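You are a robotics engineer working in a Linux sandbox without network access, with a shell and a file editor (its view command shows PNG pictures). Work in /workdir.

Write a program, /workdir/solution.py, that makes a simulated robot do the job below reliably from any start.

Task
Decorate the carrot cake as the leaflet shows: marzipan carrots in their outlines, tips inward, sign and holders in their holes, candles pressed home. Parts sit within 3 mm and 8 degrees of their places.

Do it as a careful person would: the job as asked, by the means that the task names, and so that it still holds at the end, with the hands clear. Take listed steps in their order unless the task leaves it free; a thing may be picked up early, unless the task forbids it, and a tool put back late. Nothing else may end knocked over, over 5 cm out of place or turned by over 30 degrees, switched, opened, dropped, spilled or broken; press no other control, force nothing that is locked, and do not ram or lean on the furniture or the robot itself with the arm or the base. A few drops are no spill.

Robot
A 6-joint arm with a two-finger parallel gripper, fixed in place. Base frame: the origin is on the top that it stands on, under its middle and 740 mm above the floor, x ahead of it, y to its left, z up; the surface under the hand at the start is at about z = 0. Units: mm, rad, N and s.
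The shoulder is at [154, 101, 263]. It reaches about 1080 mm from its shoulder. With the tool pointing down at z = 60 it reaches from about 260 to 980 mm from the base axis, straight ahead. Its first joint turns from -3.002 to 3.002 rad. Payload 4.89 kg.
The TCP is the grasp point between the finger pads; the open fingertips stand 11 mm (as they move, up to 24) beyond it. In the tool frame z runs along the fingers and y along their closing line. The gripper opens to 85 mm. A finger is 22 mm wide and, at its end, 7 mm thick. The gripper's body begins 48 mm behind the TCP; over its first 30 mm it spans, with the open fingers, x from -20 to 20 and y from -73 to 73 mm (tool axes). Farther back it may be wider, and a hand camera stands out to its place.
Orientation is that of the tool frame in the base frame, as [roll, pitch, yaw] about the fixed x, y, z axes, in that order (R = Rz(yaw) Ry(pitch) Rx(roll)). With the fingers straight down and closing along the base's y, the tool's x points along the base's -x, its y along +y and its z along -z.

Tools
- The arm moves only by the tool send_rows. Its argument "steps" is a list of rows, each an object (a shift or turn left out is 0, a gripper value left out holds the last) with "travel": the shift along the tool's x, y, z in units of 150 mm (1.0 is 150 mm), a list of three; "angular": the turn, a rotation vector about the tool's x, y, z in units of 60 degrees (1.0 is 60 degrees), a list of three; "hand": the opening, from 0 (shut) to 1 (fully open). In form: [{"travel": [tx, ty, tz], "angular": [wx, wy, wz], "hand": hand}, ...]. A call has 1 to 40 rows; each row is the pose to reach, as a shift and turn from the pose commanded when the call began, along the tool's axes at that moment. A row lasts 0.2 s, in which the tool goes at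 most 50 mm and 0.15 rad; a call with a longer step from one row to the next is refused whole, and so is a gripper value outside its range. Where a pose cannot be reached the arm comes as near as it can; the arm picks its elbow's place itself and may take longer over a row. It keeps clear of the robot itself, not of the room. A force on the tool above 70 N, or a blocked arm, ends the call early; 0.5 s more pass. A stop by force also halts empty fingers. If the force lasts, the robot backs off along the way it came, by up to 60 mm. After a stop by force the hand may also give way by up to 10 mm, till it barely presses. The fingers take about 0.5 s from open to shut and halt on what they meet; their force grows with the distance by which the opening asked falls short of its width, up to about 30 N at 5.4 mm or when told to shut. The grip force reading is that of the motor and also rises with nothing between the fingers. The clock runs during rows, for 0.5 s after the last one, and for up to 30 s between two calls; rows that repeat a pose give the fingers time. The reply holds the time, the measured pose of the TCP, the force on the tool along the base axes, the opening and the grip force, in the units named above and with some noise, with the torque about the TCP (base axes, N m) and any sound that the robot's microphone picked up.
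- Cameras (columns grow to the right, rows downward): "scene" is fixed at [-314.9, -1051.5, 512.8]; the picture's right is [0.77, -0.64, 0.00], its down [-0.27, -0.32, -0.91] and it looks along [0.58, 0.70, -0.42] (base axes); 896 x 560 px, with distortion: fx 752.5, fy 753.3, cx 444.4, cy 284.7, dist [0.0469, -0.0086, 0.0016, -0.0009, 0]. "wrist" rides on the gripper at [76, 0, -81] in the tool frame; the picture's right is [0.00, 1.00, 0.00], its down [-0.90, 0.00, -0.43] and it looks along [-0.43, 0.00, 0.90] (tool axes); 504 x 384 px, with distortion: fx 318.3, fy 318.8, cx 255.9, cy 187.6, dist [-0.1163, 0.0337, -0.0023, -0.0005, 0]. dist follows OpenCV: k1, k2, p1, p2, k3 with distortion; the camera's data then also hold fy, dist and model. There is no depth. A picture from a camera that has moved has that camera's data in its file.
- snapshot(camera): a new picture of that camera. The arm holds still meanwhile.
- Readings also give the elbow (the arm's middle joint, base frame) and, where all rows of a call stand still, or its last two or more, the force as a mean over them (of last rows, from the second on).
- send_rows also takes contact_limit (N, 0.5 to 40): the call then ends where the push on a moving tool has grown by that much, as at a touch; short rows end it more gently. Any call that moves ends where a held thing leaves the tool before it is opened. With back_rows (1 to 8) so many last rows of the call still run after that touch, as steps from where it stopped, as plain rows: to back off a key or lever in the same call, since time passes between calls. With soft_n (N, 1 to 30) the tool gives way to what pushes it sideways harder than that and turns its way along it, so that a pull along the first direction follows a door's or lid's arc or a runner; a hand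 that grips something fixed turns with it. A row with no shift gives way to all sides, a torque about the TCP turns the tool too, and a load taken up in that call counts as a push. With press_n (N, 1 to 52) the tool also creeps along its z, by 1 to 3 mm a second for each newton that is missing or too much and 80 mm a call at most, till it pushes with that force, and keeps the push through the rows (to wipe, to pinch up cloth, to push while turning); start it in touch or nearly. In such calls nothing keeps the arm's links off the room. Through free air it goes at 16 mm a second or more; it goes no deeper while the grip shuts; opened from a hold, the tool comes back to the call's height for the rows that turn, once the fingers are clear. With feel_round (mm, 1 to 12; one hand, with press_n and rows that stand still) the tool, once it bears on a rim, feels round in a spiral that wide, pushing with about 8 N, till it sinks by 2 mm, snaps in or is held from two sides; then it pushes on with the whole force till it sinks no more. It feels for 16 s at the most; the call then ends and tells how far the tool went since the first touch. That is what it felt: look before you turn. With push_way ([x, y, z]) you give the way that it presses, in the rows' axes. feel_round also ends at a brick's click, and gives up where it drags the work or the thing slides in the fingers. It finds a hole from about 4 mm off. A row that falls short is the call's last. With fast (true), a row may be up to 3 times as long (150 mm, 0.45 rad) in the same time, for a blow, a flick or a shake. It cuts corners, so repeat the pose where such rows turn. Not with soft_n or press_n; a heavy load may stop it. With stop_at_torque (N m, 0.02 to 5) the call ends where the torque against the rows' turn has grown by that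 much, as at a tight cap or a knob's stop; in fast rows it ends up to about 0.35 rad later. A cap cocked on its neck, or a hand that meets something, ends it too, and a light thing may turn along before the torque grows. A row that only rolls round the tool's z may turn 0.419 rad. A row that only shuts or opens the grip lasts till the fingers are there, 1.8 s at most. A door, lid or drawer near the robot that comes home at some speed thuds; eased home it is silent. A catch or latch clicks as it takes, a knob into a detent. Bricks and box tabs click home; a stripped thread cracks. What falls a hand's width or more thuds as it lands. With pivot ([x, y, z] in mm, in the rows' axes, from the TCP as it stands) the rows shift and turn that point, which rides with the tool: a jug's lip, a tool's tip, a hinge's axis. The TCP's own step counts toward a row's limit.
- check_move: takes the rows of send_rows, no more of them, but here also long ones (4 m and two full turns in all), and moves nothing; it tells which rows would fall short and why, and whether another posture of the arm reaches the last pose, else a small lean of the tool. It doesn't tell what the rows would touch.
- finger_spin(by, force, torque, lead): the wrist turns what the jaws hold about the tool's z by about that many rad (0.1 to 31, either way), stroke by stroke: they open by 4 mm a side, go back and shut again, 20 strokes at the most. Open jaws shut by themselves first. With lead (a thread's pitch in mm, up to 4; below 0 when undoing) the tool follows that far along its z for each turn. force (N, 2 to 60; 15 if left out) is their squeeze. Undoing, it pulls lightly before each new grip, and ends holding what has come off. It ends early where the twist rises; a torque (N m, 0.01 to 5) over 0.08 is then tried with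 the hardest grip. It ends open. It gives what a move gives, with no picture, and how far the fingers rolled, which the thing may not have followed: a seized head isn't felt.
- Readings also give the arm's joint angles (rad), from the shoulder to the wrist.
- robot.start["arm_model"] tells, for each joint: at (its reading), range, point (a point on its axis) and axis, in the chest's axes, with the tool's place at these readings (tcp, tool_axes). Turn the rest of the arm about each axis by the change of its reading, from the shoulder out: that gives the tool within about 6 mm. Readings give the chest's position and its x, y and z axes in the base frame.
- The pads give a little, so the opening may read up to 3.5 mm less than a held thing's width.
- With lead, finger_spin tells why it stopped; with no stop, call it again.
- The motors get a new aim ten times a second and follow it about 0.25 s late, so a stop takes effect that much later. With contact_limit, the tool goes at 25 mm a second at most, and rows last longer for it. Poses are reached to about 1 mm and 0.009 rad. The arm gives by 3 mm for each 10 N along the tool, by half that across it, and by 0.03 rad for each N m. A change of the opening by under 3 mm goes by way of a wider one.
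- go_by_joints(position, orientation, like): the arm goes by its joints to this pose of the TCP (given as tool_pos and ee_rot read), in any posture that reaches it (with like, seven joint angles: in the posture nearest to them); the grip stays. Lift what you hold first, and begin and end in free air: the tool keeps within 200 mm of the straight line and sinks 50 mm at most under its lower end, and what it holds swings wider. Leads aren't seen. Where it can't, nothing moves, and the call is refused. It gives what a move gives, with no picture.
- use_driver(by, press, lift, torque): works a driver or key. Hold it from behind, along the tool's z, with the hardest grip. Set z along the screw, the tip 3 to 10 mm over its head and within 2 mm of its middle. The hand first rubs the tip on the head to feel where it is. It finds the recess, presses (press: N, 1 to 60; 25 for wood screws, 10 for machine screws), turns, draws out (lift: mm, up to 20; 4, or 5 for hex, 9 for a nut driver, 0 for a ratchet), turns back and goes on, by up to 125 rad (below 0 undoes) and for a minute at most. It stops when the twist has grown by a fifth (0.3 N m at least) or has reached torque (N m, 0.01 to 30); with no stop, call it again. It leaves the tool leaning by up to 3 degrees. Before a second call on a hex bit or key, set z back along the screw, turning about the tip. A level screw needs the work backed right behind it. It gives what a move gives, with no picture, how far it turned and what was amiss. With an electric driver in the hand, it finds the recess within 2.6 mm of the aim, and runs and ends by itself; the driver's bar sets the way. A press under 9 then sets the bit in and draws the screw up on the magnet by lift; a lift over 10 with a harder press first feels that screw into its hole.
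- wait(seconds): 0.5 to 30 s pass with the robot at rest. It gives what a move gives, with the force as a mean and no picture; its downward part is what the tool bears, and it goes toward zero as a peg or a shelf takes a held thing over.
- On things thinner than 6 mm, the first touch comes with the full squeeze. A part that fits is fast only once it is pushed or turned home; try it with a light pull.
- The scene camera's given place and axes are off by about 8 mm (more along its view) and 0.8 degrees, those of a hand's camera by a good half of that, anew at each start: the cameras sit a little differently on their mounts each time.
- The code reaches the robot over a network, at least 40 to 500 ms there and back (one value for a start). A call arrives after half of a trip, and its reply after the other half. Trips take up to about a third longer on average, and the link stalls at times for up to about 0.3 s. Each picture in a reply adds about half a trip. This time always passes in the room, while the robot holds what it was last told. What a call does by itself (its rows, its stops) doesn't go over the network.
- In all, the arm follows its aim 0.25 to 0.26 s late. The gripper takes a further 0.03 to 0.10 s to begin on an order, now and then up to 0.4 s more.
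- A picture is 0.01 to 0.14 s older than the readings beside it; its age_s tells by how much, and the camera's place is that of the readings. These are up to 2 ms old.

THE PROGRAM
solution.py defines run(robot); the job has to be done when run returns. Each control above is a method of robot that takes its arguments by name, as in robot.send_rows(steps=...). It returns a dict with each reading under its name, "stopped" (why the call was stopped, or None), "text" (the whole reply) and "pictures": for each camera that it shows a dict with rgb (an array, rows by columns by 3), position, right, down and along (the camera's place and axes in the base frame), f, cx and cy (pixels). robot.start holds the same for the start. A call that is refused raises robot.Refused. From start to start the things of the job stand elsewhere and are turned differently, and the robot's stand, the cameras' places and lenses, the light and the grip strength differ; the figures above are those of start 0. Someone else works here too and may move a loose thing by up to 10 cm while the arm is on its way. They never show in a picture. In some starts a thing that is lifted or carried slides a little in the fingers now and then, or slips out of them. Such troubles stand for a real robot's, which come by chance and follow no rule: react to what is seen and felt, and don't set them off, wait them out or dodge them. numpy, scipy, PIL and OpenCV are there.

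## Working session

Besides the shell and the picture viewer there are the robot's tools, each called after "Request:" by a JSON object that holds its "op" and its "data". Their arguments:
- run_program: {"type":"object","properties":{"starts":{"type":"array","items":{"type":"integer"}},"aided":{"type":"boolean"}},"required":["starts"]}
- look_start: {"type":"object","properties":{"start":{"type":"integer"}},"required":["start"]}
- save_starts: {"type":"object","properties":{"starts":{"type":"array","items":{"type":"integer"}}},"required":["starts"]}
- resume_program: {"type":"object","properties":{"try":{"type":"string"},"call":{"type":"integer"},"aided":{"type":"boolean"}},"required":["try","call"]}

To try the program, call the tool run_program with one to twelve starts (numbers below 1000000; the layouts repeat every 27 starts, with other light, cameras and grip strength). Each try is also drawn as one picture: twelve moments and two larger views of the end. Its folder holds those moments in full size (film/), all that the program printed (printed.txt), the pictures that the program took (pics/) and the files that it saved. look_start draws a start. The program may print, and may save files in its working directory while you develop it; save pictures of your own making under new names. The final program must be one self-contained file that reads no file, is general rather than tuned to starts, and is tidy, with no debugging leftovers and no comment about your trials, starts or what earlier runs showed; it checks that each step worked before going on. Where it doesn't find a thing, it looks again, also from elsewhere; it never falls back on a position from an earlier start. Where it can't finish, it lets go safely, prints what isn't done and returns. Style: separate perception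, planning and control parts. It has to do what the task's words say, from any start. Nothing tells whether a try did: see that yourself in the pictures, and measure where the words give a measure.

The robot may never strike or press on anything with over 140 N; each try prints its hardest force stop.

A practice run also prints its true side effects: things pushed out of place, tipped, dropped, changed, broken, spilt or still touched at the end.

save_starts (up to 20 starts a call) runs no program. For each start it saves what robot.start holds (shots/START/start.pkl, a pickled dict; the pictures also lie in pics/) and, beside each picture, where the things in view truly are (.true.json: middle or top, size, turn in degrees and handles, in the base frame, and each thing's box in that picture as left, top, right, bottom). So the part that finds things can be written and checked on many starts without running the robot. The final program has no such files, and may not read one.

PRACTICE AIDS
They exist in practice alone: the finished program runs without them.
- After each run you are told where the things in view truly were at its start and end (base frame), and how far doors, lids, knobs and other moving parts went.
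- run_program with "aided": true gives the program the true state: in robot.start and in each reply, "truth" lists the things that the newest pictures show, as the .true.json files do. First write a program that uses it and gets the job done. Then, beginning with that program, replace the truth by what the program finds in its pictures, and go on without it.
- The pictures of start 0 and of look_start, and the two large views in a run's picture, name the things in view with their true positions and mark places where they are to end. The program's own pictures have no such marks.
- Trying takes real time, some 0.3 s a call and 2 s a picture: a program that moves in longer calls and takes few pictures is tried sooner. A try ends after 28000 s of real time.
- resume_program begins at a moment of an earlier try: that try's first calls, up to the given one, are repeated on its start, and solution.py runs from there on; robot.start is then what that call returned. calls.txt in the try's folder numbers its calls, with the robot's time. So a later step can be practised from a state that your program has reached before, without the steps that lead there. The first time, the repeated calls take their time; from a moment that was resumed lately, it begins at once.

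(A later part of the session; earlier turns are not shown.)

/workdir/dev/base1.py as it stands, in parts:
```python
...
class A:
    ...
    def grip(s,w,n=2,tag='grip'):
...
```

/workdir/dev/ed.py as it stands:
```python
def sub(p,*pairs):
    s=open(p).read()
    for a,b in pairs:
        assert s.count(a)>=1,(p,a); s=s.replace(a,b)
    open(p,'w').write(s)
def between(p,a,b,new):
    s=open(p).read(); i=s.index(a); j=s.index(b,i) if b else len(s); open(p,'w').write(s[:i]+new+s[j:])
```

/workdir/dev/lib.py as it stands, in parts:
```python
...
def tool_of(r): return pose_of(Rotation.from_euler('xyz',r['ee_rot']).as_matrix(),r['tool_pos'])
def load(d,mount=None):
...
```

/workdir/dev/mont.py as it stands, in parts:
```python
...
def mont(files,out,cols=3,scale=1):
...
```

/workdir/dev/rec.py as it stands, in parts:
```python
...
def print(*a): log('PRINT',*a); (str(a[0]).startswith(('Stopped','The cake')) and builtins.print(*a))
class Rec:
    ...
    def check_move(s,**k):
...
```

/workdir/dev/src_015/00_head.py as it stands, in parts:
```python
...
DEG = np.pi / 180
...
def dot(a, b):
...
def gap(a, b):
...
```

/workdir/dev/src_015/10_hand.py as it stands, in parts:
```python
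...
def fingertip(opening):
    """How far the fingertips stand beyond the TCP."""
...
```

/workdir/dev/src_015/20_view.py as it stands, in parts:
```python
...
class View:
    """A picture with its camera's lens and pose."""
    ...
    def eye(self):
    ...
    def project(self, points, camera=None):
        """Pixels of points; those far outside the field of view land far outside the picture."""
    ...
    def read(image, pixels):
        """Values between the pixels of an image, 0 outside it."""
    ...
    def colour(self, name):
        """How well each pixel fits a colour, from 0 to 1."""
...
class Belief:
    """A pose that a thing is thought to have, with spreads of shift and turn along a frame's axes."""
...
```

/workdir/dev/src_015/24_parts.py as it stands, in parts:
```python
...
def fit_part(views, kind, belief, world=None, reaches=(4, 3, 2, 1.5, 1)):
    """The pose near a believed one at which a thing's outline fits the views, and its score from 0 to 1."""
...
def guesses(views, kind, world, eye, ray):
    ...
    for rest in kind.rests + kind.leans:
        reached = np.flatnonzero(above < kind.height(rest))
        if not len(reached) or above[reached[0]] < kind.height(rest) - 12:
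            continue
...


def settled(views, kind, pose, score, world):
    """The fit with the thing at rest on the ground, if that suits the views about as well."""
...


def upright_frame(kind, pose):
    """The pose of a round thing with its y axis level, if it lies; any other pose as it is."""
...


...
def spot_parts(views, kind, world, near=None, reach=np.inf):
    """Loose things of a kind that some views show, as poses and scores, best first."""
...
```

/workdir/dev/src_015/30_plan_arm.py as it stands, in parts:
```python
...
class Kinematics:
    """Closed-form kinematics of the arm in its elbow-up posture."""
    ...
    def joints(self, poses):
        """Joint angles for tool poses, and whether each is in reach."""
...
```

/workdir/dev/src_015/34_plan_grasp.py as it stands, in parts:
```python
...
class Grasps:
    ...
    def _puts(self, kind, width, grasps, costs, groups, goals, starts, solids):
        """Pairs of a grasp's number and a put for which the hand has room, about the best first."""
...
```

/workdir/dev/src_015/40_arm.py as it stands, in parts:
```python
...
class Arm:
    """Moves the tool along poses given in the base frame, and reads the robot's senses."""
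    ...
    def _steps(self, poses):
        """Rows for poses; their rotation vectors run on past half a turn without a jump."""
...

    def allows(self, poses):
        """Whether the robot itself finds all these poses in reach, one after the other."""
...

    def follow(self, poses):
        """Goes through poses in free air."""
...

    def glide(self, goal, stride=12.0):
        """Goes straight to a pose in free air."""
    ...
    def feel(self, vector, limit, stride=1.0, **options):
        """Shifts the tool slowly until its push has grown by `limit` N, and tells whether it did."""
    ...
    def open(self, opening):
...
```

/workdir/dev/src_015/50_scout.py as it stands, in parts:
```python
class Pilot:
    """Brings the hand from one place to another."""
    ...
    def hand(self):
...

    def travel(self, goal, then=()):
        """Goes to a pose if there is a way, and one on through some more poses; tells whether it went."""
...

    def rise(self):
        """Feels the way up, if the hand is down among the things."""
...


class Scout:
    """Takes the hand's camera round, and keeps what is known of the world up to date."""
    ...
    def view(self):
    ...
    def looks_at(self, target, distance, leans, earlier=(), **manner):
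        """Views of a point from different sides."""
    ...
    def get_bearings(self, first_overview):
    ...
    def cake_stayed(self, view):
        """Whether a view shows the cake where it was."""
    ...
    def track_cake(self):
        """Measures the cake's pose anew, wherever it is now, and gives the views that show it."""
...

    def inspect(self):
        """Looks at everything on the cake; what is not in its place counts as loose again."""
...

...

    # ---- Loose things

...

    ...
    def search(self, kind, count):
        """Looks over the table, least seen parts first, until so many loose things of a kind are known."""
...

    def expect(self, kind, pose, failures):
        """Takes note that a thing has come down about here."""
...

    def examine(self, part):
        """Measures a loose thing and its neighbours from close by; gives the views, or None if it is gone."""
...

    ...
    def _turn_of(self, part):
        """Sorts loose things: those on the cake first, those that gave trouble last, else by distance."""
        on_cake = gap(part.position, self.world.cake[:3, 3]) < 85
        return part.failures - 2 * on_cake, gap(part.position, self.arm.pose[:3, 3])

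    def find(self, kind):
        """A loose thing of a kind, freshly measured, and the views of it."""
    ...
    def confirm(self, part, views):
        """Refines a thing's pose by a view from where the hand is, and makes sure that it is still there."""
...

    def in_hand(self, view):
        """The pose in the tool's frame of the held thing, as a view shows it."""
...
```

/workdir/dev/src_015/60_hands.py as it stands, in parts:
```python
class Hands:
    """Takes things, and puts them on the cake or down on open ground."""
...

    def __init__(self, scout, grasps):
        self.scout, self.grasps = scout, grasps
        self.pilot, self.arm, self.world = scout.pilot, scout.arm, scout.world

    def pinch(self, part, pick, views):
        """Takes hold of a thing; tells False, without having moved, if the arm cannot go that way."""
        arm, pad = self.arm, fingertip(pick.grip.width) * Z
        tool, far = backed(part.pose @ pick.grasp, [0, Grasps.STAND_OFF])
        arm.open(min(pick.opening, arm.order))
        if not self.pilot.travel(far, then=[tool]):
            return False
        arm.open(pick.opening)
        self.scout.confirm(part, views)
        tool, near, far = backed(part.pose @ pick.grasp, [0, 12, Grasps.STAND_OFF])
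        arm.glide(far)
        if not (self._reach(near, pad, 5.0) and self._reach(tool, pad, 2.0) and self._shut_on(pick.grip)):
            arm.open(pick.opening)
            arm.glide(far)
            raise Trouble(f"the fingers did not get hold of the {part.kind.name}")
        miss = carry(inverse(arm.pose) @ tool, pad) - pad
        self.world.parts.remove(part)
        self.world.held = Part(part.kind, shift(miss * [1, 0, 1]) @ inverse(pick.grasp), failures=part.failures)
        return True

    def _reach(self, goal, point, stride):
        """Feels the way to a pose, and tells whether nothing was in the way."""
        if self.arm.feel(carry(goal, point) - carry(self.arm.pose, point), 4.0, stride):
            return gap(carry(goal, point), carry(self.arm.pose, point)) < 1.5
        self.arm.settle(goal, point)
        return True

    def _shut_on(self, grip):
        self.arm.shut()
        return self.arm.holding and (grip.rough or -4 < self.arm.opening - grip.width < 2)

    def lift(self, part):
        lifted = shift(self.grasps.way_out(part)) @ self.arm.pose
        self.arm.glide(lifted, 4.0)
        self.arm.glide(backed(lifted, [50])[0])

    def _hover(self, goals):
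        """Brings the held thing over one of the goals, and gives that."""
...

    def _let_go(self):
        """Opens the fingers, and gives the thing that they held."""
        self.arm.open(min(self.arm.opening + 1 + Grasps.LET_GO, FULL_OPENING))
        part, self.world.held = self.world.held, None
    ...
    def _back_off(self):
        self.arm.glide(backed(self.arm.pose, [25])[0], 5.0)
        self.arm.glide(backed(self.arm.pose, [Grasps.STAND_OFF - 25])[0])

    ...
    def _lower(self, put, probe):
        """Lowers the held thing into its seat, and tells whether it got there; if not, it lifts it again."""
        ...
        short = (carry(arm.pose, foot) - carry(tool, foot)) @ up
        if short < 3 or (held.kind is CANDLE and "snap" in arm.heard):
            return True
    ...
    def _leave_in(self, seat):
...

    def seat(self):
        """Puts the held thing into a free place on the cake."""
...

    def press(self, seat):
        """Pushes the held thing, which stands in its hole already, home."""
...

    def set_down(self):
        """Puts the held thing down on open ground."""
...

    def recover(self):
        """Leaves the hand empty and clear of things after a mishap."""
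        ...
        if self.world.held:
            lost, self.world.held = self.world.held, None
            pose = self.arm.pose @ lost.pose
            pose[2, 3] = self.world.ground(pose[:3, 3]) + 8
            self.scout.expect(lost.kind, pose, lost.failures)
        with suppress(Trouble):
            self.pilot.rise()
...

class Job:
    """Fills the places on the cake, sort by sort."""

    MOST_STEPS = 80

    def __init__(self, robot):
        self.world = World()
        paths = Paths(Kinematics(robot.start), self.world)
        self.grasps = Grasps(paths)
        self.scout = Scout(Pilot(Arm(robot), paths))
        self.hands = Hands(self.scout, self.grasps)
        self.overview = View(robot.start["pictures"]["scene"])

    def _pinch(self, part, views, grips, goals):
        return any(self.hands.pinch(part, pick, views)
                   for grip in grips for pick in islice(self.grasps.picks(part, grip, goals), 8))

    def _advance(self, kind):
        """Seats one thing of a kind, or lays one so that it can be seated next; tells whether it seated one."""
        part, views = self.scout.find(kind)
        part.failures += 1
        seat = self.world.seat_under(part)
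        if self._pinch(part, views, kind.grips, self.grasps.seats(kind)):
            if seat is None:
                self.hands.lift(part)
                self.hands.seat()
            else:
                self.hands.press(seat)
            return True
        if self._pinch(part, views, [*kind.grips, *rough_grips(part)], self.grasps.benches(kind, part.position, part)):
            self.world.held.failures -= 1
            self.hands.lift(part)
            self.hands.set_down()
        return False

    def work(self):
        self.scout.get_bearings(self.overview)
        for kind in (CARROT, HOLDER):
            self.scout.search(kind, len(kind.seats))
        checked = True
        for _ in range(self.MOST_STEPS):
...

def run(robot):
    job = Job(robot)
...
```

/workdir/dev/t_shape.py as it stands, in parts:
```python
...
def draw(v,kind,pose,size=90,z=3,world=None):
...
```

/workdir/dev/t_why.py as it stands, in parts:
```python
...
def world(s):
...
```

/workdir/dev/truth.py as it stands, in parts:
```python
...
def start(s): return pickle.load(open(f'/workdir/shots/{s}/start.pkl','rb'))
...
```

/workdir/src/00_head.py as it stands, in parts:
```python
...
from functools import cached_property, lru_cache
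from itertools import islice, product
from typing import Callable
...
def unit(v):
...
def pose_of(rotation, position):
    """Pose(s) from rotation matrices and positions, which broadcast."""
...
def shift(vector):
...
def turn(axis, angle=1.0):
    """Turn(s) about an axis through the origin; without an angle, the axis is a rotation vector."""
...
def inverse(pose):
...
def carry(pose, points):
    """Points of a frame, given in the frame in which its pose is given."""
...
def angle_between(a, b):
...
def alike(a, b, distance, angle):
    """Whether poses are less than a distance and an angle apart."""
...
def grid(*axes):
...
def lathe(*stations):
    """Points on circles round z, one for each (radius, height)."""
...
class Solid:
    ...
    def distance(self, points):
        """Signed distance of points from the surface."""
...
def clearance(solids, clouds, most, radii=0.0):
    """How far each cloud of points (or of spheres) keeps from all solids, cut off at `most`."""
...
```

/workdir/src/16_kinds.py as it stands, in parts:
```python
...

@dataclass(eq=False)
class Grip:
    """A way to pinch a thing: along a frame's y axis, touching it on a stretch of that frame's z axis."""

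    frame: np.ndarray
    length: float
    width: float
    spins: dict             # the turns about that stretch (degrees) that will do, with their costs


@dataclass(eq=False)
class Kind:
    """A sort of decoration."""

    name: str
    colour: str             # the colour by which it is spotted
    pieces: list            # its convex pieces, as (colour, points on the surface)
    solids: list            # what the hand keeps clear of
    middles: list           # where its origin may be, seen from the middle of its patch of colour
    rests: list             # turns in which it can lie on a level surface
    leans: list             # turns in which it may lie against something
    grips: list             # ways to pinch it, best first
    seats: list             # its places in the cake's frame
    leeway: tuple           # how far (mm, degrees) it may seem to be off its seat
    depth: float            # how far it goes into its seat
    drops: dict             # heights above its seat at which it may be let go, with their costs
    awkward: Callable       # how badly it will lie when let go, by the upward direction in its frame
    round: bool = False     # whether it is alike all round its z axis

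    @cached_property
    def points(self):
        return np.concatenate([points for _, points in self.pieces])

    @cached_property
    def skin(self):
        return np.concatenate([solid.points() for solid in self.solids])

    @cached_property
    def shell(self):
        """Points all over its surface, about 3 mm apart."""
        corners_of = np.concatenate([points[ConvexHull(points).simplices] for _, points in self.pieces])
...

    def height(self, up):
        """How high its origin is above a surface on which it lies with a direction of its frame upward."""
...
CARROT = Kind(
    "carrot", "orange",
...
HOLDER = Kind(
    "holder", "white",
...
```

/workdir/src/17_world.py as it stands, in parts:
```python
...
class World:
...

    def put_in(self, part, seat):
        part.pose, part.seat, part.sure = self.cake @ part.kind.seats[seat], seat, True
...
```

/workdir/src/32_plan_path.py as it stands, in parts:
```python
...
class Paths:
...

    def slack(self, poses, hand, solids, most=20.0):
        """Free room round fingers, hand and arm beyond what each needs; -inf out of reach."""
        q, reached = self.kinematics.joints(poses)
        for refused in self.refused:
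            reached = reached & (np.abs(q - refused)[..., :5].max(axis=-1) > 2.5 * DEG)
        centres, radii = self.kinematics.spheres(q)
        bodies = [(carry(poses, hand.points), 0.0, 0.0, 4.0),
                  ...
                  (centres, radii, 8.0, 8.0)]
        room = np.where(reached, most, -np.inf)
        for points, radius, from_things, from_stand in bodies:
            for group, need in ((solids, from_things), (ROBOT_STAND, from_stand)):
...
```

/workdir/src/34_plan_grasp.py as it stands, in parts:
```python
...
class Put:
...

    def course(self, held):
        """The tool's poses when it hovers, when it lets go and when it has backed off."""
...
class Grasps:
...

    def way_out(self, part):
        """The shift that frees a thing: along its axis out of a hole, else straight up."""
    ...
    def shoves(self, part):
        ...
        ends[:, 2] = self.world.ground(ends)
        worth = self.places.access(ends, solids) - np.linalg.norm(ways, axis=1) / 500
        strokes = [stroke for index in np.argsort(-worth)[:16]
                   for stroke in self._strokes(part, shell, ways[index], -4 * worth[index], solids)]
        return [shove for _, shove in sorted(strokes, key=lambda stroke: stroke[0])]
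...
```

```bash
cd /workdir && cat > /tmp/e2.py <<'E'
from ed import *
sub('src/24_parts.py',
 ('''        reached = np.flatnonzero(above < kind.height(rest))
        if not len(reached) or above[reached[0]] < kind.height(rest) - 12:''','''        height = kind.height(rest[2, :3])
        reached = np.flatnonzero(above < height)
        if not len(reached) or above[reached[0]] < height - 12:'''))
between('src/24_parts.py','def settled(','def upright_frame','''@dataclass
class Bearing(Belief):
    """A belief that also holds that a thing bears on some solids: with both its halves, if both are near them."""

    halves: list = ()
    solids: list = ()

    def rows(self, pose):
        rows = [super().rows(pose)]
        gaps = [clearance(self.solids, carry(pose, half)[:, None], 9) for half in self.halves]
        for half, some in zip(self.halves, gaps):
            if some.min() < max(min(map(min, gaps)), 0) + 3:
                point = half[some.argmin()]
                normal = unit(clearance(self.solids, carry(pose, point + 0.1 * np.eye(3))[:, None], 10) - some.min())
                rows.append((np.r_[normal, np.cross(point, normal)][None] / 0.15, [some.min() / 0.15]))
        return tuple(map(np.concatenate, zip(*rows)))


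def settled(views, kind, pose, score, world):
    """A fit made to agree with how things lie: bearing on something, and in a level rest if nearly so."""
    solids = [solid for solid in world.fixtures() if solid.distance(pose[:3, 3]) < 70]
    if abs(clearance(solids, carry(pose, kind.shell), 9)) > 6:
        return pose, score
    belief = Bearing(pose, [3, 3, 3, 0.2, 0.2, 0.2], halves=kind.halves, solids=solids)
    pose, bearing_score = fit_part(views, kind, belief, world, (1.5, 1))
    for rest in kind.rests:
        up = pose[:3, :3] @ rest[2, :3]
        if kind.round and abs(rest[2, 2]) < 0.5:
            up = unit(np.cross(pose[:3, 2], np.cross(Z, pose[:3, 2])))
        tilt = angle_between(up, Z)
        flat = pose_of(turn(unit(np.cross(up, Z)), tilt)[:3, :3] @ pose[:3, :3], pose[:3, 3])
        flat[2, 3] = world.ground(pose[:3, 3]) + kind.height(rest[2, :3])
        near = tilt < (14 if kind.round else 25) * DEG and abs(flat[2, 3] - pose[2, 3]) < 3
        if near and clearance(solids, carry(flat, kind.points), 1) > -1.5:
            flat, flat_score = fit_part(views, kind, Belief(flat, [3, 3, 0.1, 0.003, 0.003, 0.2]), world, (1.5, 1))
            if flat_score > bearing_score - 0.12:
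                return flat, max(flat_score, score) + 0.02
    return pose, (score + bearing_score) / 2


def ring_shown(view, cake, hole):
    """The share of the ring round a hole in the cake that a view shows."""
    pixels = view.project(carry(cake, hole + lathe((3.5, 0.5), (5, 0.5))))
    return view.read(view.colour("ring") * view.clear, pixels).mean()


''')
sub('src/16_kinds.py',('''    def height(self, up):''','''    @cached_property
    def halves(self):
        """The shell on either side of the origin, along the thing's length."""
        ahead = self.shell[:, np.ptp(self.shell, axis=0).argmax()] > -1
        return [self.shell[ahead], self.shell[~ahead]]

    def height(self, up):'''))
E
./py /tmp/e2.py
cat > dev/t_exam.py <<'E'
from lib import *
KK={k.name:k for k in LEAFLET_ORDER}; NAMES={'carrot':('marzipan carrot',[-5,0,0]),'holder':('candle holder',[0,0,-9.5])}
def shots(run):
    S=pickle.load(open(f'runs/{run}/shots.pkl','rb'))
    for x in S:
        if x['camera']=='wrist':
            x['view']=View(x['picture'],tool_of(x['reading']),x['reading']['opening'],x['mount'])
            if x['cast'] is not None: x['view'].cast=x['cast']
    return S
def world_of(x): return World(x['board'],x['cake'],[Part(KK[n],p,s,u) for n,p,s,u in x['parts']])
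if __name__=='__main__':
  for run in sys.argv[1:]:
    S=shots(run); seen=set(); i=0; out=[]
    while i<len(S)-1:
        a,b=S[i],S[i+1]
        if not(a['tag'].endswith('examine') and b['tag'].endswith('examine')): i+=1; continue
        i+=2; V=[a['view'],b['view']]; w=world_of(b)
        for kn,(tn,mid) in NAMES.items():
          for t in b['truth']:
            c=np.array(t['centre']); key=(tuple(c),t['tilt'])
            if t['name']!=tn or key in seen or c[2]>40 or max(abs(gap(v.eye,c)-190) for v in V)>14 or max(np.abs(v.project(c)-v.centre).max() for v in V)>110: continue
            seen.add(key); K=KK[kn]; F=spot_parts(V,K,w,c,40)
            if not F: out.append(f"{kn[0]} t{t['tilt']} NONE"); continue
            p,sc=min(F,key=lambda f:gap(carry(f[0],mid),c)); e=carry(p,mid)-c; tilt=np.degrees(angle_between(p[:3,2],Z))
            if abs(e).max()>1 or abs(tilt-t['tilt'])>4 or t['tilt'] not in(0,1,90,92,180): out.append(f"{kn[0]} t{t['tilt']}>{tilt:.0f} {sc:.2f} ({e[0]:.1f},{e[1]:.1f},{e[2]:.1f})")
    print(run,len(seen),' | '.join(out),flush=True)
E
(./py dev/t_exam.py 015_start{5,8,14,18,0,9} > /tmp/a.txt & ./py dev/t_exam.py 015_start{16,19,20,26,13} > /tmp/b.txt; wait; cat /tmp/a.txt /tmp/b.txt)
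```

```text
015_start5 4 c t40>56 0.80 (0.6,-0.1,0.4) | c t145>149 0.85 (-0.3,-0.7,-0.0)
015_start8 10 c t68>0 0.63 (0.9,-1.3,-0.5) | c t76>70 0.72 (-0.2,-0.8,-0.1) | c t68>72 0.81 (-0.0,0.5,-0.2) | c t54>42 0.74 (-0.3,0.1,0.1) | c t68>66 0.79 (-0.1,-0.2,-0.2)
015_start14 15 c t128>129 0.87 (0.0,0.4,0.2) | c t128>131 0.85 (0.8,0.2,0.2)
015_start18 6 c t68>64 0.69 (0.9,-0.0,0.6) | c t128>117 0.78 (-0.2,0.3,0.6) | c t128>122 0.75 (0.2,0.1,0.5)
015_start0 10 
015_start9 13 c t54>51 0.86 (-0.0,-0.0,0.2) | c t54>52 0.78 (-0.1,-0.2,0.3) | h t99>99 0.86 (-0.4,0.3,0.5)
015_start16 14 c t0>12 0.86 (-0.2,0.5,0.3) | c t0>164 0.84 (-0.8,0.2,-2.2) | h t46>172 0.51 (8.4,0.9,15.5) | h t46>47 0.89 (-0.8,0.1,0.4) | h t83>90 0.77 (-0.2,-0.4,1.0)
015_start19 9 c t0>164 0.88 (0.2,-0.5,-2.3) | c t115>118 0.60 (-0.5,-1.0,6.7)
015_start20 16 c t43>48 0.78 (0.1,-0.4,0.1) | c t164>167 0.88 (-0.0,0.2,0.3) | c t68>70 0.87 (0.7,-0.4,-0.0) | c t68>62 0.75 (0.6,0.5,0.3) | c t68>69 0.86 (0.4,0.2,-0.2) | c t115>114 0.90 (0.2,0.6,0.8) | c t115>115 0.82 (0.5,-0.4,0.9) | c t164>161 0.85 (-0.2,0.6,0.4) | h t101>99 0.75 (0.1,-0.0,-0.5) | h t2>0 0.79 (0.2,-0.6,-0.5)
015_start26 42 c t68>69 0.86 (-0.7,0.3,-0.1) | c t68>65 0.87 (-0.1,-0.2,-0.0) | c t68>67 0.83 (-0.3,-0.1,-0.0) | c t63>59 0.88 (0.0,-0.4,0.1) | c t68>68 0.83 (0.2,-0.6,-0.2) | c t68>62 0.88 (-0.4,0.2,0.0) | c t63>62 0.88 (-0.3,0.2,-0.1) | c t68>59 0.84 (0.4,-0.3,-0.0) | c t68>62 0.88 (-0.3,-0.4,-0.0) | c t68>59 0.86 (-0.0,0.2,-0.0) | c t68>67 0.85 (0.1,-0.6,-0.1) | c t115>114 0.68 (0.0,-0.2,0.6) | c t128>143 0.88 (-0.5,-0.3,0.0) | c t128>128 0.87 (0.5,0.1,0.3)
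015_start13 11 
```

```bash
cd /workdir && cat > dev/t_ex2.py <<'E'
from t_exam import *
from t_shape import draw
ims=[]
for run,tt in (('015_start16',0),('015_start19',0),('015_start8',68),('015_start20',164)):
    S=shots(run); i=0; seen=set()
    while i<len(S)-1:
        a,b=S[i],S[i+1]
        if not(a['tag'].endswith('examine') and b['tag'].endswith('examine')): i+=1; continue
        i+=2; V=[a['view'],b['view']]; w=world_of(b)
        for t in b['truth']:
            c=np.array(t['centre']); key=(tuple(c),t['tilt'])
            if t['name']!='marzipan carrot' or key in seen or t['tilt']!=tt or c[2]>40 or max(abs(gap(v.eye,c)-190) for v in V)>14 or max(np.abs(v.project(c)-v.centre).max() for v in V)>110: continue
            seen.add(key); F=spot_parts(V,CARROT,w,c,40); p,sc=min(F,key=lambda f:gap(carry(f[0],[-5,0,0]),c)); tilt=np.degrees(angle_between(p[:3,2],Z))
            if abs(tilt-tt)>10 or tt==164:
                yaw=np.arctan2(p[1,0],p[0,0]); out=[]
                for r in (np.eye(4),CARROT.rests[1],turn(X,1.19),turn(X,-1.19)):
                    P=shift([*p[:2,3],w.ground(p[:3,3])+CARROT.height(r[2,:3])])@turn(Z,yaw)@r
                    f=fit_part(V,CARROT,Belief(P,[3,3,0.1,0.003,0.003,0.2]),w); out.append(round(f[1],2))
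                print(run,i,c,tt,round(tilt),round(sc,2),out,[round(np.degrees(angle_between(v.eye-c,Z))) for v in V])
                ims+=[draw(v,CARROT,p) for v in V]
mont(ims,'pics/a.png',4,1)
E
./py dev/t_ex2.py
```

```text
015_start16 15 [  42. -516.    7.] 0 12 0.86 [np.float64(0.73), np.float64(0.77), np.float64(0.51), np.float64(0.5)] [23, 22]
015_start16 26 [ 311. -195.    7.] 0 164 0.84 [np.float64(0.62), np.float64(0.75), np.float64(0.54), np.float64(0.68)] [21, 23]
015_start19 31 [ 349. -167.    7.] 0 164 0.88 [np.float64(0.85), np.float64(0.69), np.float64(0.48), np.float64(0.42)] [19, 22]
015_start8 16 [ 660. -154.    7.] 68 0 0.63 [np.float64(0.6), np.float64(0.57), np.float64(0.44), np.float64(0.58)] [18, 25]
015_start20 29 [  93. -305.    5.] 164 167 0.88 [np.float64(0.52), np.float64(0.72), np.float64(0.62), np.float64(0.6)] [29, 16]
015_start20 59 [  28. -752.    5.] 164 161 0.85 [np.float64(0.43), np.float64(0.67), np.float64(0.54), np.float64(0.69)] [19, 24]
```

View /workdir/pics/a.png

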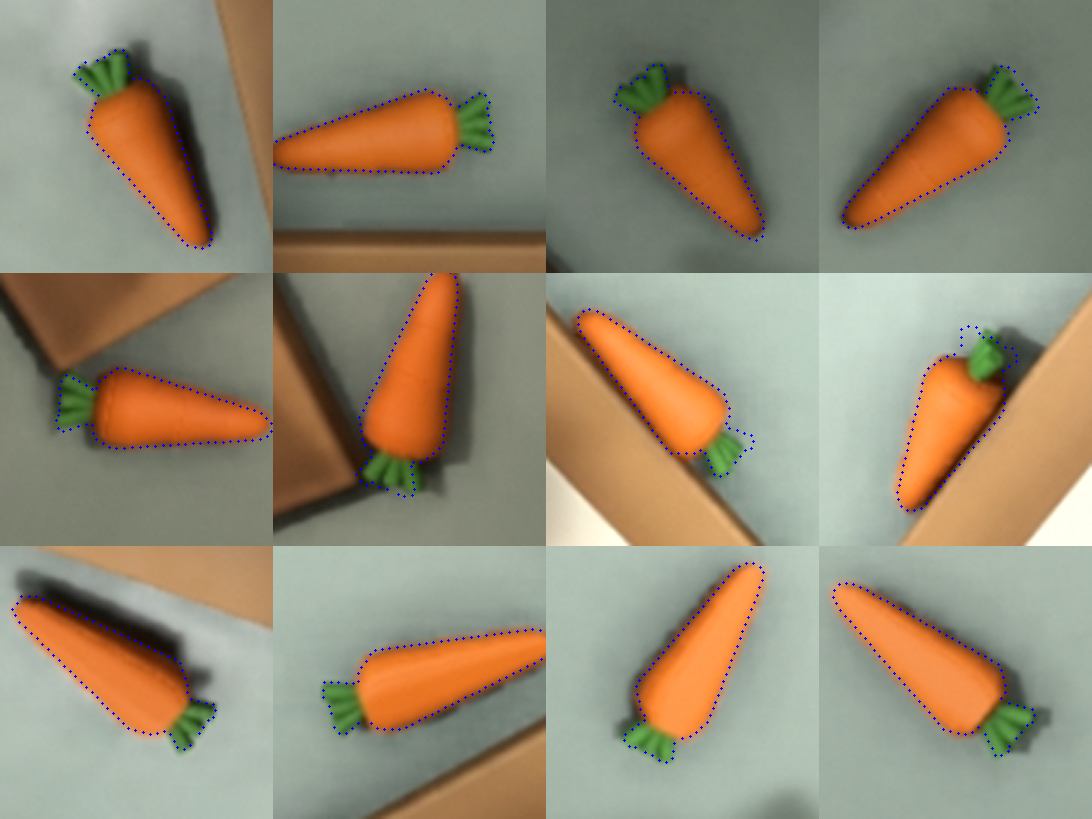

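```bash
cd /workdir && cat > dev/mk_carrots.py <<'E'
from t_exam import *
out=[]
for run in [f'015_start{s}' for s in (0,5,8,9,13,14,16,18,19,20,26)]+['012_start7']:
    S=shots(run); i=0; seen={}
    while i<len(S)-1:
        a,b=S[i],S[i+1]
        if not(a['tag'].endswith(('examine','track_cake')) and b['tag']==a['tag']): i+=1; continue
        i+=2; V=[a['view'],b['view']]; w=world_of(b)
        for t in b['truth']:
            c=np.array(t['centre']); key=(tuple(c),t['tilt'])
            if t['name']!='marzipan carrot' or seen.get(key,0)>=(1 if t['tilt']<5 else 3) or max(abs(gap(v.eye,c)-190) for v in V)>20 or max(np.abs(v.project(c)-v.centre).max() for v in V)>130: continue
            seen[key]=seen.get(key,0)+1; out.append((run,i,t,[(x['picture'],x['reading'],x['mount'],x['cast']) for x in (a,b)],dict(board=b['board'],cake=b['cake'],parts=b['parts'])))
pickle.dump(out,open('dev/carrots.pkl','wb')); print(len(out),sorted(t['tilt'] for _,_,t,_,_ in out))
E
./py dev/mk_carrots.py
cat > dev/t_shade.py <<'E'
from t_exam import *
def cases():
    for run,i,t,vs,x in pickle.load(open('dev/carrots.pkl','rb')):
        V=[View(p,tool_of(r),r['opening'],m) for p,r,m,c in vs]
        for v in V: v.cast=vs[0][3]
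        yield run,i,t,V,world_of(x)
if __name__=='__main__':
  res=[]
  for run,i,t,V,w in cases():
    if 5<t['tilt']<50: continue
    c=np.array(t['centre']); F=[]
    for roll in (0,-60,60,-115,115,-140,140,180):
        r=turn(X,roll*DEG)@turn(Y,8*(1-np.cos(roll*DEG))*DEG)
        P=shift(c)@turn(Z,t['yaw']*DEG)@r@shift([5,0,0]); P[2,3]=w.ground(c)+CARROT.height(r[2,:3])
        P=fit_part(V,CARROT,Belief(P,[3,3,1,0.02,0.02,0.1],shift([0,0,0])),w)[0]
        F.append(fit_part(V,CARROT,Belief(P,[3,3,1,0.02,0.05,0.1],P),w,(1.5,1)))
    res.append((run,i,t,F))
  pickle.dump(res,open('dev/carrot_fits.pkl','wb'))
E
time ./py dev/t_shade.py
```

```text
135 [0, 0, 0, 0, 0, 0, 0, 0, 0, 0, 0, 0, 0, 0, 0, 0, 0, 0, 0, 0, 0, 0, 0, 0, 0, 0, 0, 0, 0, 0, 0, 0, 0, 0, 0, 0, 0, 0, 0, 0, 0, 0, 0, 0, 0, 0, 0, 0, 0, 0, 0, 0, 0, 0, 0, 0, 0, 0, 0, 0, 0, 0, 0, 0, 0, 0, 0, 0, 0, 0, 0, 0, 0, 0, 0, 0, 0, 0, 0, 0, 0, 0, 1, 1, 40, 43, 54, 54, 54, 63, 63, 68, 68, 68, 68, 68, 68, 68, 68, 68, 68, 68, 68, 68, 68, 68, 68, 68, 76, 115, 115, 115, 115, 115, 115, 115, 115, 128, 128, 128, 128, 128, 128, 128, 128, 128, 128, 128, 128, 128, 145, 145, 145, 164, 164]
real	3m53.746s
user	3m49.119s
sys	0m1.621s
```

```bash
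cd /workdir && cat > dev/t_shade2.py <<'E'
from t_shade import *
R={(r,i,tuple(t['centre'])):F for r,i,t,F in pickle.load(open('dev/carrot_fits.pkl','rb'))}
def surface():
    st=np.array([(-26.7, 1.5), (-24.6, 2.8), (4.2, 8.15), (8.2, 5.8), (9.3, 3)])
    x,a=grid(np.arange(-16,7.6,1.0),np.arange(72)*5*DEG).T
    def f(x,a):
        r=np.interp(x,*st.T); return np.c_[x,r*np.cos(a),np.maximum(0.93*r*np.sin(a)+0.8*r,0)-6.5]
    n=unit(np.cross(f(x,a+.05)-f(x,a-.05),f(x+1,a)-f(x-1,a)))
    return f(x,a),n
P,N=surface()
def resid(V,pose,w):
    tot=[]
    for v in V:
        p=carry(pose,P); n=N@pose[:3,:3].T; px=v.project(p)
        ok=(dot(n,unit(v.eye-p))>0.5)&(v.read(cv2.erode(v.colour('orange'),np.ones((3,3))),px)>0.5)
        if ok.sum()<50: continue
        b=np.log(v.read(v.rgb,px)[ok,1]+5); A=np.c_[np.ones(ok.sum()),n[ok],P[ok,0]]
        tot.append(np.mean(np.abs(b-A@np.linalg.lstsq(A,b,rcond=None)[0])))
    return np.mean(tot) if tot else np.nan
rows=[]
for run,i,t,V,w in cases():
    F=R.get((run,i,tuple(t['centre'])))
    if F: rows.append((t['tilt'],run,i,np.array([s for _,s in F]),np.array([resid(V,p,w) for p,_ in F])))
flat=[r for r in rows if r[0]<5]
print('flat: sil(flat-flip)',np.sort([r[3][0]-r[3][7] for r in flat])[[0,1,2,4,8,20,40]].round(2),'shade log ratio flip/flat',np.sort([np.log(r[4][7]/r[4][0]) for r in flat])[[0,1,2,4,8,20,40]].round(2))
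print('flat: sil(flat-best other)',np.sort([r[3][0]-r[3][1:].max() for r in flat])[[0,1,2,4,8,20,40]].round(2),'shade',np.sort([np.log(r[4][1:].min()/r[4][0]) for r in flat])[[0,1,2,4,8,20,40]].round(2))
for r in sorted(rows,key=lambda r:r[0])[len(flat)::2]+[r for r in rows if r[0]>140]: print(r[0],r[1][9:],(100*r[3]).round().astype(int),(1000*r[4]).round().astype(int))
E
./py dev/t_shade2.py
```

```text
flat: sil(flat-flip) [0.   0.01 0.01 0.02 0.03 0.04 0.05] shade log ratio flip/flat [-0.02  0.02  0.02  0.15  0.21  0.35  0.55]
flat: sil(flat-best other) [-0.01  0.    0.01  0.02  0.03  0.04  0.05] shade [-0.34 -0.31 -0.23 -0.21 -0.2  -0.13 -0.09]
54 8 [68 75 64 62 66 74 68 73] [25 25 23 22 47 28 70 34]
54 9 [66 81 67 67 60 65 64 64] [23 18 24 33 25 35 54 53]
63 26 [61 61 86 56 67 63 65 58] [40 39 38 41 48 49 73 44]
68 8 [58 78 59 61 59 59 63 54] [43 30 36 42 33 63 50 43]
68 18 [64 72 58 60 54 65 63 60] [ 40  48  38  58  45 128  47  75]
68 20 [60 62 84 59 70 64 65 59] [31 31 30 34 32 42 39 43]
68 20 [58 59 81 57 65 61 61 55] [28 26 25 32 36 46 58 44]
68 26 [61 56 86 59 50 64 60 63] [37 38 37 46 60 43 89 72]
68 26 [56 58 80 50 69 60 62 56] [34 31 31 31 37 41 61 38]
68 26 [63 64 86 68 62 71 68 69] [25 22 22 41 22 52 47 37]
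68 26 [65 65 87 68 63 72 70 71] [29 26 26 43 25 52 51 40]
76 8 [60 69 50 65 57 66 63 60] [ 50  62  58  68  58 157  67  87]
115 19 [59 58 65 48 68 53 66 62] [ 78 127 132 148 155 134  96  97]
115 20 [79 77 66 70 90 68 84 74] [41 39 37 38 50 40 83 55]
115 20 [57 60 58 54 81 53 72 58] [33 30 30 46 25 52 60 60]
115 26 [60 63 58 50 85 55 74 59] [45 38 41 58 39 67 69 60]
128 14 [70 71 64 75 61 86 65 70] [42 37 39 35 41 54 48 95]
128 14 [80 63 73 78 56 88 70 78] [ 41  42  40  69  41  72  45 113]
128 18 [64 58 69 73 49 76 54 62] [ 52  53  51  88  61  97  63 142]
128 18 [61 57 63 74 50 71 52 61] [ 71  71  69 112  69 147  79 181]
128 18 [61 62 65 74 53 74 57 63] [ 56  53  53  90  50 130  59 142]
128 26 [80 55 75 75 57 89 69 80] [49 42 45 37 31 35 46 42]
145 5 [81 74 67 53 71 71 87 81] [47 49 45 51 52 60 39 49]
145 5 [81 75 71 61 71 74 85 83] [28 29 25 20 37 59 30 32]
164 20 [82 77 67 56 68 74 81 88] [25 29 28 53 48 60 33 26]
145 5 [81 74 67 53 71 71 87 81] [47 49 45 51 52 60 39 49]
145 5 [84 76 66 65 73 75 88 85] [25 25 25 22 35 40 35 26]
145 5 [81 75 71 61 71 74 85 83] [28 29 25 20 37 59 30 32]
164 20 [80 65 67 60 66 73 76 89] [ 43  49  47  38 119  52  80  42]
164 20 [82 77 67 56 68 74 81 88] [25 29 28 53 48 60 33 26]
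```

```bash
cd /workdir && cat > /tmp/e4.py <<'E'
from ed import *
sub('src/32_plan_path.py',
 ('''        for refused in self.refused:
            reached = reached & (np.abs(q - refused)[..., :5].max(axis=-1) > 2.5 * DEG)
''',''),
 ('''        room = np.where(reached, most, -np.inf)
''','''        room = np.where(reached, np.minimum(self.from_refused(q), most), -np.inf)
'''),
 ('''    def slack(self''','''    def from_refused(self, q):
        """How well joint angles keep clear of all those that the robot has refused, in about mm."""
        apart = np.abs(q[..., None, :5] - np.reshape(self.refused, (-1, 6))[:, :5]).max(axis=-1)
        return 4 * (apart.min(axis=-1, initial=np.pi) / DEG - 2.5)

    def slack(self'''))
between('src/40_arm.py','    def allows(','    def follow(','''    def refusal(self, poses):
        """The first of some poses that the robot itself finds out of reach, or None."""
        poses = poses[np.unique(np.linspace(0, len(poses) - 1, 40).round().astype(int))]
        try:
            row = re.search(r"fall short.*?row (\\d+)", self.robot.check_move(steps=self._steps(poses))["text"])
        except self.robot.Refused:
            return poses[len(poses) // 2]
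        return row and poses[int(row[1]) - 1]

''')
between('src/50_scout.py','    def travel(','    def rise(','''    def way_to(self, goal, then=()):
        """Rows to a pose, if the robot agrees to them and to going on through some more poses; else None."""
        if self.paths.from_refused(self.paths.kinematics.joints(np.array([goal, *then]))[0]).min() < 0:
            return None
        rows = self.paths.route(self.arm.pose, goal, self.hand)
        refused = None if rows is None else self.arm.refusal(np.array([*rows, *then]))
        if refused is None:
            return rows
        self.paths.shun(refused)
        return None

    def travel(self, goal, then=()):
        """Goes to a pose if there is a way, and one on through some more poses; tells whether it went."""
        rows = self.way_to(goal, then)
        if rows is not None:
            self.arm.follow(rows)
        return rows is not None

''')
between('src/50_scout.py','    def inspect(','    # ---- Loose things','''    def _in_place(self, part, pose, score, views):
        """Whether views show a thing in its seat. A white holder on white icing shows by hiding its ring."""
        if part.kind is HOLDER:
            return max(ring_shown(view, self.world.cake, HOLDER_HOLES[part.seat]) for view in views) < 0.25
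        return score > 0.42 and self.world.fits_seat(part.kind, pose, part.seat)

    def inspect(self):
        """Looks at everything on the cake; what is not in its place counts as loose again."""
        views, doubtful = self.track_cake(), self.world.seated()
        for more in (True, True, False):
            fits = {part: fit_part(views, part.kind, Belief(part.pose, [2, 2, 2, 0.06, 0.06, 0.08]), self.world)
                    for part in doubtful}
            doubtful = [part for part, fit in fits.items() if not self._in_place(part, *fit, views)]
            if not doubtful:
                return
            if more:
                views = views[-2:] + self.looks_at(doubtful[0].position, 190, (28, 28), views, height=115)
        for part in doubtful:
            print(f"A {part.kind.name} is not in its place.")
            self.expect(part, fits[part][0], sure=fits[part][1] > 0.42)

''')
between('src/50_scout.py','    def expect(','    def examine(','''    def expect(self, part, pose, sure=False):
        """Takes note that a thing is loose, and about here."""
        self.world.parts = [other for other in self.world.parts if other is not part]
        self.world.parts.append(replace(part, pose=pose, seat=None, sure=sure))
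        self.looks[:], self.likeliest = 0, carry(inverse(self.world.board), pose[:3, 3])

''')
between('src/60_hands.py','    def __init__(self, scout, grasps):','    def _reach(','''    def __init__(self, scout, grasps):
        self.scout, self.grasps, self.places = scout, grasps, grasps.places
        self.pilot, self.arm, self.world = scout.pilot, scout.arm, scout.world

    def pinch(self, part, pick, views):
        """Takes hold of a thing; tells False, without having moved, if the arm cannot go all the way."""
        arm, pad = self.arm, fingertip(pick.grip.width) * Z
        tool, far = backed(part.pose @ pick.grasp, [0, STAND_OFF])
        over, *onward = pick.put.course(pick.held)
        arm.open(min(pick.opening, arm.order))
        if self.pilot.way_to(over, onward) is None or not self.pilot.travel(far, then=[tool]):
            return False
        arm.open(pick.opening)
        self.scout.confirm(part, views)
        tool, far = backed(part.pose @ pick.grasp, [0, STAND_OFF])
        part.tried += (tool,)
        if not (self._come_in(tool, pad) and self._shut_on(pick.grip)):
            arm.open(pick.opening)
            arm.glide(far)
            raise Trouble(f"the fingers did not get hold of the {part.kind.name}")
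        miss = carry(inverse(arm.pose) @ tool, pad) - pad
        self.world.parts.remove(part)
        self.world.held = replace(part, pose=shift(miss * [1, 0, 1]) @ pick.held)
        return True

    def shove(self, part, shove):
        """Shoves a thing with the shut fingers; tells False, without having moved, if the arm cannot go that way."""
        arm, far = self.arm, backed(shove.start, [STAND_OFF])[0]
        onward = [shove.start, *backed(shift(shove.stroke) @ shove.start, [0, STAND_OFF])]
        arm.open(1)
        if not self.pilot.travel(far, then=onward):
            return False
        part.tried += (shove.start,)
        if self._come_in(shove.start, fingertip(0) * Z):
            arm.feel(shove.stroke, 5.0, 2.5)
            self.scout.expect(part, shift(shove.way) @ part.pose)
        self._back_off()
        return True

    def _come_in(self, tool, point):
        """Comes along the tool's axis to a pose, and tells whether nothing was in the way."""
        near, far = backed(tool, [12, STAND_OFF])
        self.arm.glide(far)
        return self._reach(near, point, 5.0) and self._reach(tool, point, 2.0)

''')
sub('src/60_hands.py',
 ('(grip.rough or -4 < self.arm.opening - grip.width < 2)','-4 < self.arm.opening - grip.width < 3'),
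 ('Grasps.LET_GO','LET_GO'),('[Grasps.STAND_OFF - 25]','[STAND_OFF - 25]'),
 ('''        if short < 3 or (held.kind is CANDLE and "snap" in arm.heard):''','''        if short < held.kind.depth_in_doubt or (held.kind is CANDLE and "snap" in arm.heard):'''.replace('held.kind.depth_in_doubt','(0.4 * (held.kind.depth - put.drop) if held.kind.depth else 7)')))
between('src/60_hands.py','    def _hover(','    def _let_go(','''    def _puts(self, goals):
        return islice(self.places.puts(self.world.held.pose, self.arm.opening, goals, self.arm.pose, self.world.solids()), 30)

    def _hover(self, puts):
        """Brings the held thing over the first of some puts that the arm can get to, and gives that."""
        for put in puts:
            over, *onward = put.course(self.world.held.pose)
            if self.pilot.travel(over, onward):
                self.arm.glide(over)
                return put
        raise Trouble(f"the hand cannot bring the {self.world.held.kind.name} there")

''')
between('src/60_hands.py','    def seat(','    def press(','''    def seat(self, put):
        """Puts the held thing into a free place on the cake, as planned unless something has moved."""
        held, puts, tracked = self.world.held, [put], False
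        for probe in self.PROBES:
            put = self._hover(chain(puts, self._puts(self.places.seats(held.kind))))
            view, puts = self.scout.view(), [put]
            self.scout.check_hold(view)
            if not tracked and not self.scout.cake_stayed(view):
                cake, tracked = self.world.cake, True
                self.scout.track_cake()
                puts = [put.moved(self.world.cake @ inverse(cake))] * bool(alike(cake, self.world.cake, 2, 2 * DEG))
            elif self._lower(put, probe):
                return self._leave_in(put.seat)
        raise Trouble(f"the {held.kind.name} does not go into its place")

''')
between('src/60_hands.py','    def set_down(','    def recover(','''    def _bench_puts(self):
        held, spots = self.world.held, self.places.open_ground(self.arm.pose[:3, 3] * [1, 1, 0])
        yield from self._puts(self.places.benches(held.kind, self.arm.opening, inverse(held.pose), spots))

    def set_down(self, *planned):
        """Puts the held thing down on open ground."""
        put = self._hover(chain(planned, self._bench_puts()))
        self.arm.feel((put.course(self.world.held.pose)[1] - self.arm.pose)[:3, 3], 2.5, 1.5)
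        self._release()

    def _release(self):
        part = self._let_go()
        self._expect_below(part)
        self._back_off()

    def _expect_below(self, part):
        """Takes note that a thing has left the hand."""
        pose = self.arm.pose @ part.pose
        pose[2, 3] = self.world.ground(pose[:3, 3]) + 8
        self.scout.expect(part, pose)

''')
sub('src/60_hands.py',('''            lost, self.world.held = self.world.held, None
            pose = self.arm.pose @ lost.pose
            pose[2, 3] = self.world.ground(pose[:3, 3]) + 8
            self.scout.expect(lost.kind, pose, lost.failures)
''','''            self._expect_below(self.world.held)
            self.world.held = None
'''))
sub('src/00_head.py',('import islice, product','import chain, islice, product'))
sub('src/34_plan_grasp.py',('''    def course(self, held):''','''    def moved(self, move):
        return replace(self, pose=move @ self.pose)

    def course(self, held):'''),
 ('''        worth = self.places.access(ends, solids) - np.linalg.norm(ways, axis=1) / 500
        strokes = [stroke for index in np.argsort(-worth)[:16]
''','''        worth = self.places.access(ends, solids) - self.access(part) - np.linalg.norm(ways, axis=1) / 1000
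        strokes = [stroke for index in np.argsort(-worth)[:min(np.sum(worth > 0), 20)]
'''),
 ('''    def way_out(self, part):''','''    def access(self, part):
        spot = np.r_[part.position[:2], self.world.ground(part.position)]
        return self.places.access(spot[None], self.world.solids(part))[0]

    def lies_well(self, part):
        """Whether a thing lies as it would if it had been laid on open ground."""
        return part.kind.awkward(part.pose[2, :3]) < 0.5 and self.access(part) > 0.7

    def way_out(self, part):'''))
between('src/60_hands.py','class Job:','def run(robot)','''class Job:
    """Fills the places on the cake, sort by sort."""

    MOST_STEPS_IN_VAIN = 20

    def __init__(self, robot):
        self.world = World()
        paths = Paths(Kinematics(robot.start), self.world)
        self.grasps = Grasps(Places(paths))
        self.scout = Scout(Pilot(Arm(robot), paths))
        self.hands = Hands(self.scout, self.grasps)
        self.overview = View(robot.start["pictures"]["scene"])
        self.checked = True

    def _pinch(self, part, views, picks):
        """The first of some picks by which the hand has taken a thing, or None."""
        return next((pick for pick in islice(picks, 30) if self.hands.pinch(part, pick, views)), None)

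    def _to_cake(self, part, views, least_hold):
        seat = self.world.seat_under(part)
        pick = self._pinch(part, views, self.grasps.for_seats(part, least_hold))
        if pick:
            self.checked = False
            if seat is None:
                self.hands.lift(part)
                self.hands.seat(pick.put)
            else:
                self.hands.press(seat)
        return bool(pick)

    def _to_open_ground(self, part, views, least_hold):
        pick = self._pinch(part, views, self.grasps.for_benches(part, least_hold))
        if pick:
            self.world.held.failures -= 1
            self.hands.lift(part)
            self.hands.set_down(pick.put)
        return bool(pick)

    def _shove(self, part):
        return any(self.hands.shove(part, shove) for shove in self.grasps.shoves(part))

    def _advance(self, kind):
        """Seats one thing of a kind, or moves one so that it can be seated later."""
        part, views = self.scout.find(kind)
        part.failures += 1
        self.checked = not self.world.on_cake(part)
        if not (self._to_cake(part, views, FIRM)
                or self.grasps.lies_well(part) and self._to_cake(part, views, WEAK)
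                or self._to_open_ground(part, views, FIRM)
                or self._shove(part)
                or self._to_cake(part, views, WEAK)
                or self._to_open_ground(part, views, WEAK)):
            part.tried = ()
            raise Trouble(f"the hand cannot get at a {kind.name}")

    def work(self):
        self.scout.get_bearings(self.overview)
        for kind in (CARROT, HOLDER):
            self.scout.search(kind, len(kind.seats))
        most_seated, steps_in_vain = 0, 0
        while steps_in_vain < self.MOST_STEPS_IN_VAIN:
            kind = next((kind for kind in LEAFLET_ORDER if self.world.wanted(kind)), None)
            steps_in_vain += 1
            try:
                if not self.checked:
                    self.scout.inspect()
                    self.checked = True
                    if len(self.world.seated()) > most_seated:
                        most_seated, steps_in_vain = len(self.world.seated()), 0
                elif kind is None:
                    return
                else:
                    self._advance(kind)
            except Trouble as trouble:
                print(f"Trying again: {trouble}.")
                self.checked &= self.world.held is None
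                self.hands.recover()
        raise Trouble("it has taken too many tries")


''')
sub('src/17_world.py',('''    def put_in(self''','''    def on_cake(self, part):
        return gap(part.position, self.cake[:3, 3]) < 85

    def put_in(self'''))
sub('src/50_scout.py',('''        on_cake = gap(part.position, self.world.cake[:3, 3]) < 85
        return part.failures - 2 * on_cake,''','''        return part.failures - 2 * self.world.on_cake(part),'''))
s=open('src/50_scout.py').read(); i=s.index('    def in_hand(')
open('src/50_scout.py','w').write(s[:i]+'''    def check_hold(self, view):
        """Corrects the pose of the held thing if a view shows that it has slid between the fingers."""
        held = self.world.held
        held.pose = inverse(view.tool) @ fit_held(view, held.kind, view.tool @ held.pose)
''')
sub('src/24_parts.py',('def ring_shown(','''def fit_held(view, kind, pose):
    """The pose of a pinched thing: the believed one, unless it has plainly slid down or turned between the pads."""
    closing = view.tool[:3, 1]
    level = unit(np.cross(closing, Z))
    axes = pose_of(np.stack([level, closing, np.cross(level, closing)], axis=1), carry(view.tool, 15 * Z))
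    stayed, least = fit_part([view], kind, Belief(pose, [0.5, 0.2, 0.5, 0.01, 0.02, 0.01], axes), None, (1.5, 1))
    slides = shift(np.array([0, -5, -10])[:, None, None] * Z) @ turn(Y, np.array([0, -14, 14]) * DEG)
    fits = [fit_part([view], kind, Belief(guess, [0.7, 0.2, 3, 0.01, 0.1, 0.01], axes), None, (3, 1.5, 1))
            for guess in axes @ slides.reshape(-1, 4, 4) @ inverse(axes) @ pose]
    slid, score = max(fits, key=lambda fit: fit[1] - 0.008 * gap(fit[0][:3, 3], pose[:3, 3]))
    moved = np.abs(carry(slid, kind.skin) - carry(pose, kind.skin)).max()
    return slid if score > max(least + 0.08, 0.35) and moved > 2 else pose


def ring_shown('''))
E
./py /tmp/e4.py && cat > dev/t_hold.py <<'E'
from t_exam import *
rng=np.random.default_rng(0); res={}; rings=[]; stay=[]
for s in (0,9,13,14,16,20,12,26):
    S=shots(f'015_start{s}')[:260]; last=None
    for i,x in enumerate(S):
        if x['tag'].startswith('inspect') and x['cake'] is not None:
            for h in range(4):
                c=carry(x['cake'],HOLDER_HOLES[h]); T=[t for t in x['truth'] if t['name']=='candle holder' and gap(t['centre'],c)<6]
                rings.append((bool(T),ring_shown(x['view'],x['cake'],HOLDER_HOLES[h]),s,i))
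        if x['tag']!='seat' or not x['held'] or (last is not None and np.allclose(last,x['held'][1])): continue
        last=x['held'][1]; K=KK[x['held'][0]]; v=x['view']; P=v.tool@last
        key=K.name+('L' if v.tool[2,2]>-0.75 else ''); foot=K.skin[:,2].min()*Z if K.depth else np.zeros(3)
        piv=shift(carry(v.tool,15*Z)); row=[]
        for dz,ang in ((0,0),(5,0),(9,0),(0,10),(4,-12)):
            Q=shift(dz*Z)@piv@turn(v.tool[:3,1],ang*DEG)@inverse(piv)@P
            F=fit_held(v,K,Q); e=carry(F,foot)-carry(P,foot); row.append((np.hypot(*e[:2]),abs(e[2])))
        res.setdefault(key,[]).append(row)
for k,r in res.items():
    r=np.array(r); print(k,len(r),'false',np.sum(r[:,0].max(1)>0.01),r[:,0][r[:,0].max(1)>0.01].round(1).tolist(),'\n  lateral med',np.median(r[:,1:,0],0),'>2:',np.mean(r[:,1:,0]>2,0),'z med',np.median(r[:,1:,1],0),'>3',np.mean(r[:,1:,1]>3,0))
for t in (True,False): v=np.sort([r[1] for r in rings if r[0]==t]); print(t,len(v),v[[0,1,5,20,len(v)//2,-20,-5,-2,-1]])
E
time ./py dev/t_hold.py
```

```text
carrot 25 false 11 [[1.2, 2.9], [1.5, 2.4], [1.3, 2.7], [0.2, 1.6], [2.2, 0.1], [0.2, 1.9], [1.4, 3.5], [1.2, 3.4], [1.4, 1.2], [0.6, 1.0], [1.6, 2.5]] 
  lateral med [0.52 0.9  0.89 0.28] >2: [0.   0.   0.08 0.  ] z med [1.51 1.81 1.2  0.71] >3 [0.08 0.12 0.16 0.04]
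holderL 37 false 6 [[6.1, 0.1], [0.4, 2.6], [7.6, 0.5], [7.4, 2.4], [5.4, 1.4], [5.8, 0.1]] 
  lateral med [0.85 3.18 4.94 0.48] >2: [0.38 0.54 0.95 0.3 ] z med [1.47 3.67 1.17 1.78] >3 [0.32 0.57 0.05 0.27]
sign 6 false 6 [[12.1, 0.9], [8.8, 1.0], [11.9, 0.3], [12.5, 4.0], [18.0, 1.1], [12.8, 1.5]] 
  lateral med [10.02  8.54  9.4   0.72] >2: [0.83 0.83 1.   0.33] z med [1.51 3.36 1.31 1.59] >3 [0.17 0.67 0.17 0.33]
candle 24 false 2 [[1.0, 2.1], [2.1, 1.5]] 
  lateral med [1.16 1.08 1.79 1.7 ] >2: [0.08 0.04 0.46 0.29] z med [1.03 1.05 0.69 0.38] >3 [0.08 0.17 0.17 0.21]
carrotL 1 false 0 [] 
  lateral med [0.73 1.15 0.38 1.18] >2: [0. 0. 0. 0.] z med [1.52 5.81 0.46 4.16] >3 [0. 1. 0. 1.]
holder 2 false 1 [[7.1, 1.7]] 
  lateral med [4.21 5.03 1.6  5.18] >2: [0.5 1.  0.5 1. ] z med [1.7  4.94 0.14 1.42] >3 [0.5 1.  0.  0. ]
True 890 [0.   0.   0.   0.   0.   0.08 0.17 0.33 0.39]
False 534 [0.   0.   0.68 0.86 1.   1.   1.   1.   1.  ]
real	2m11.318s
user	2m1.652s
sys	0m7.095s
```

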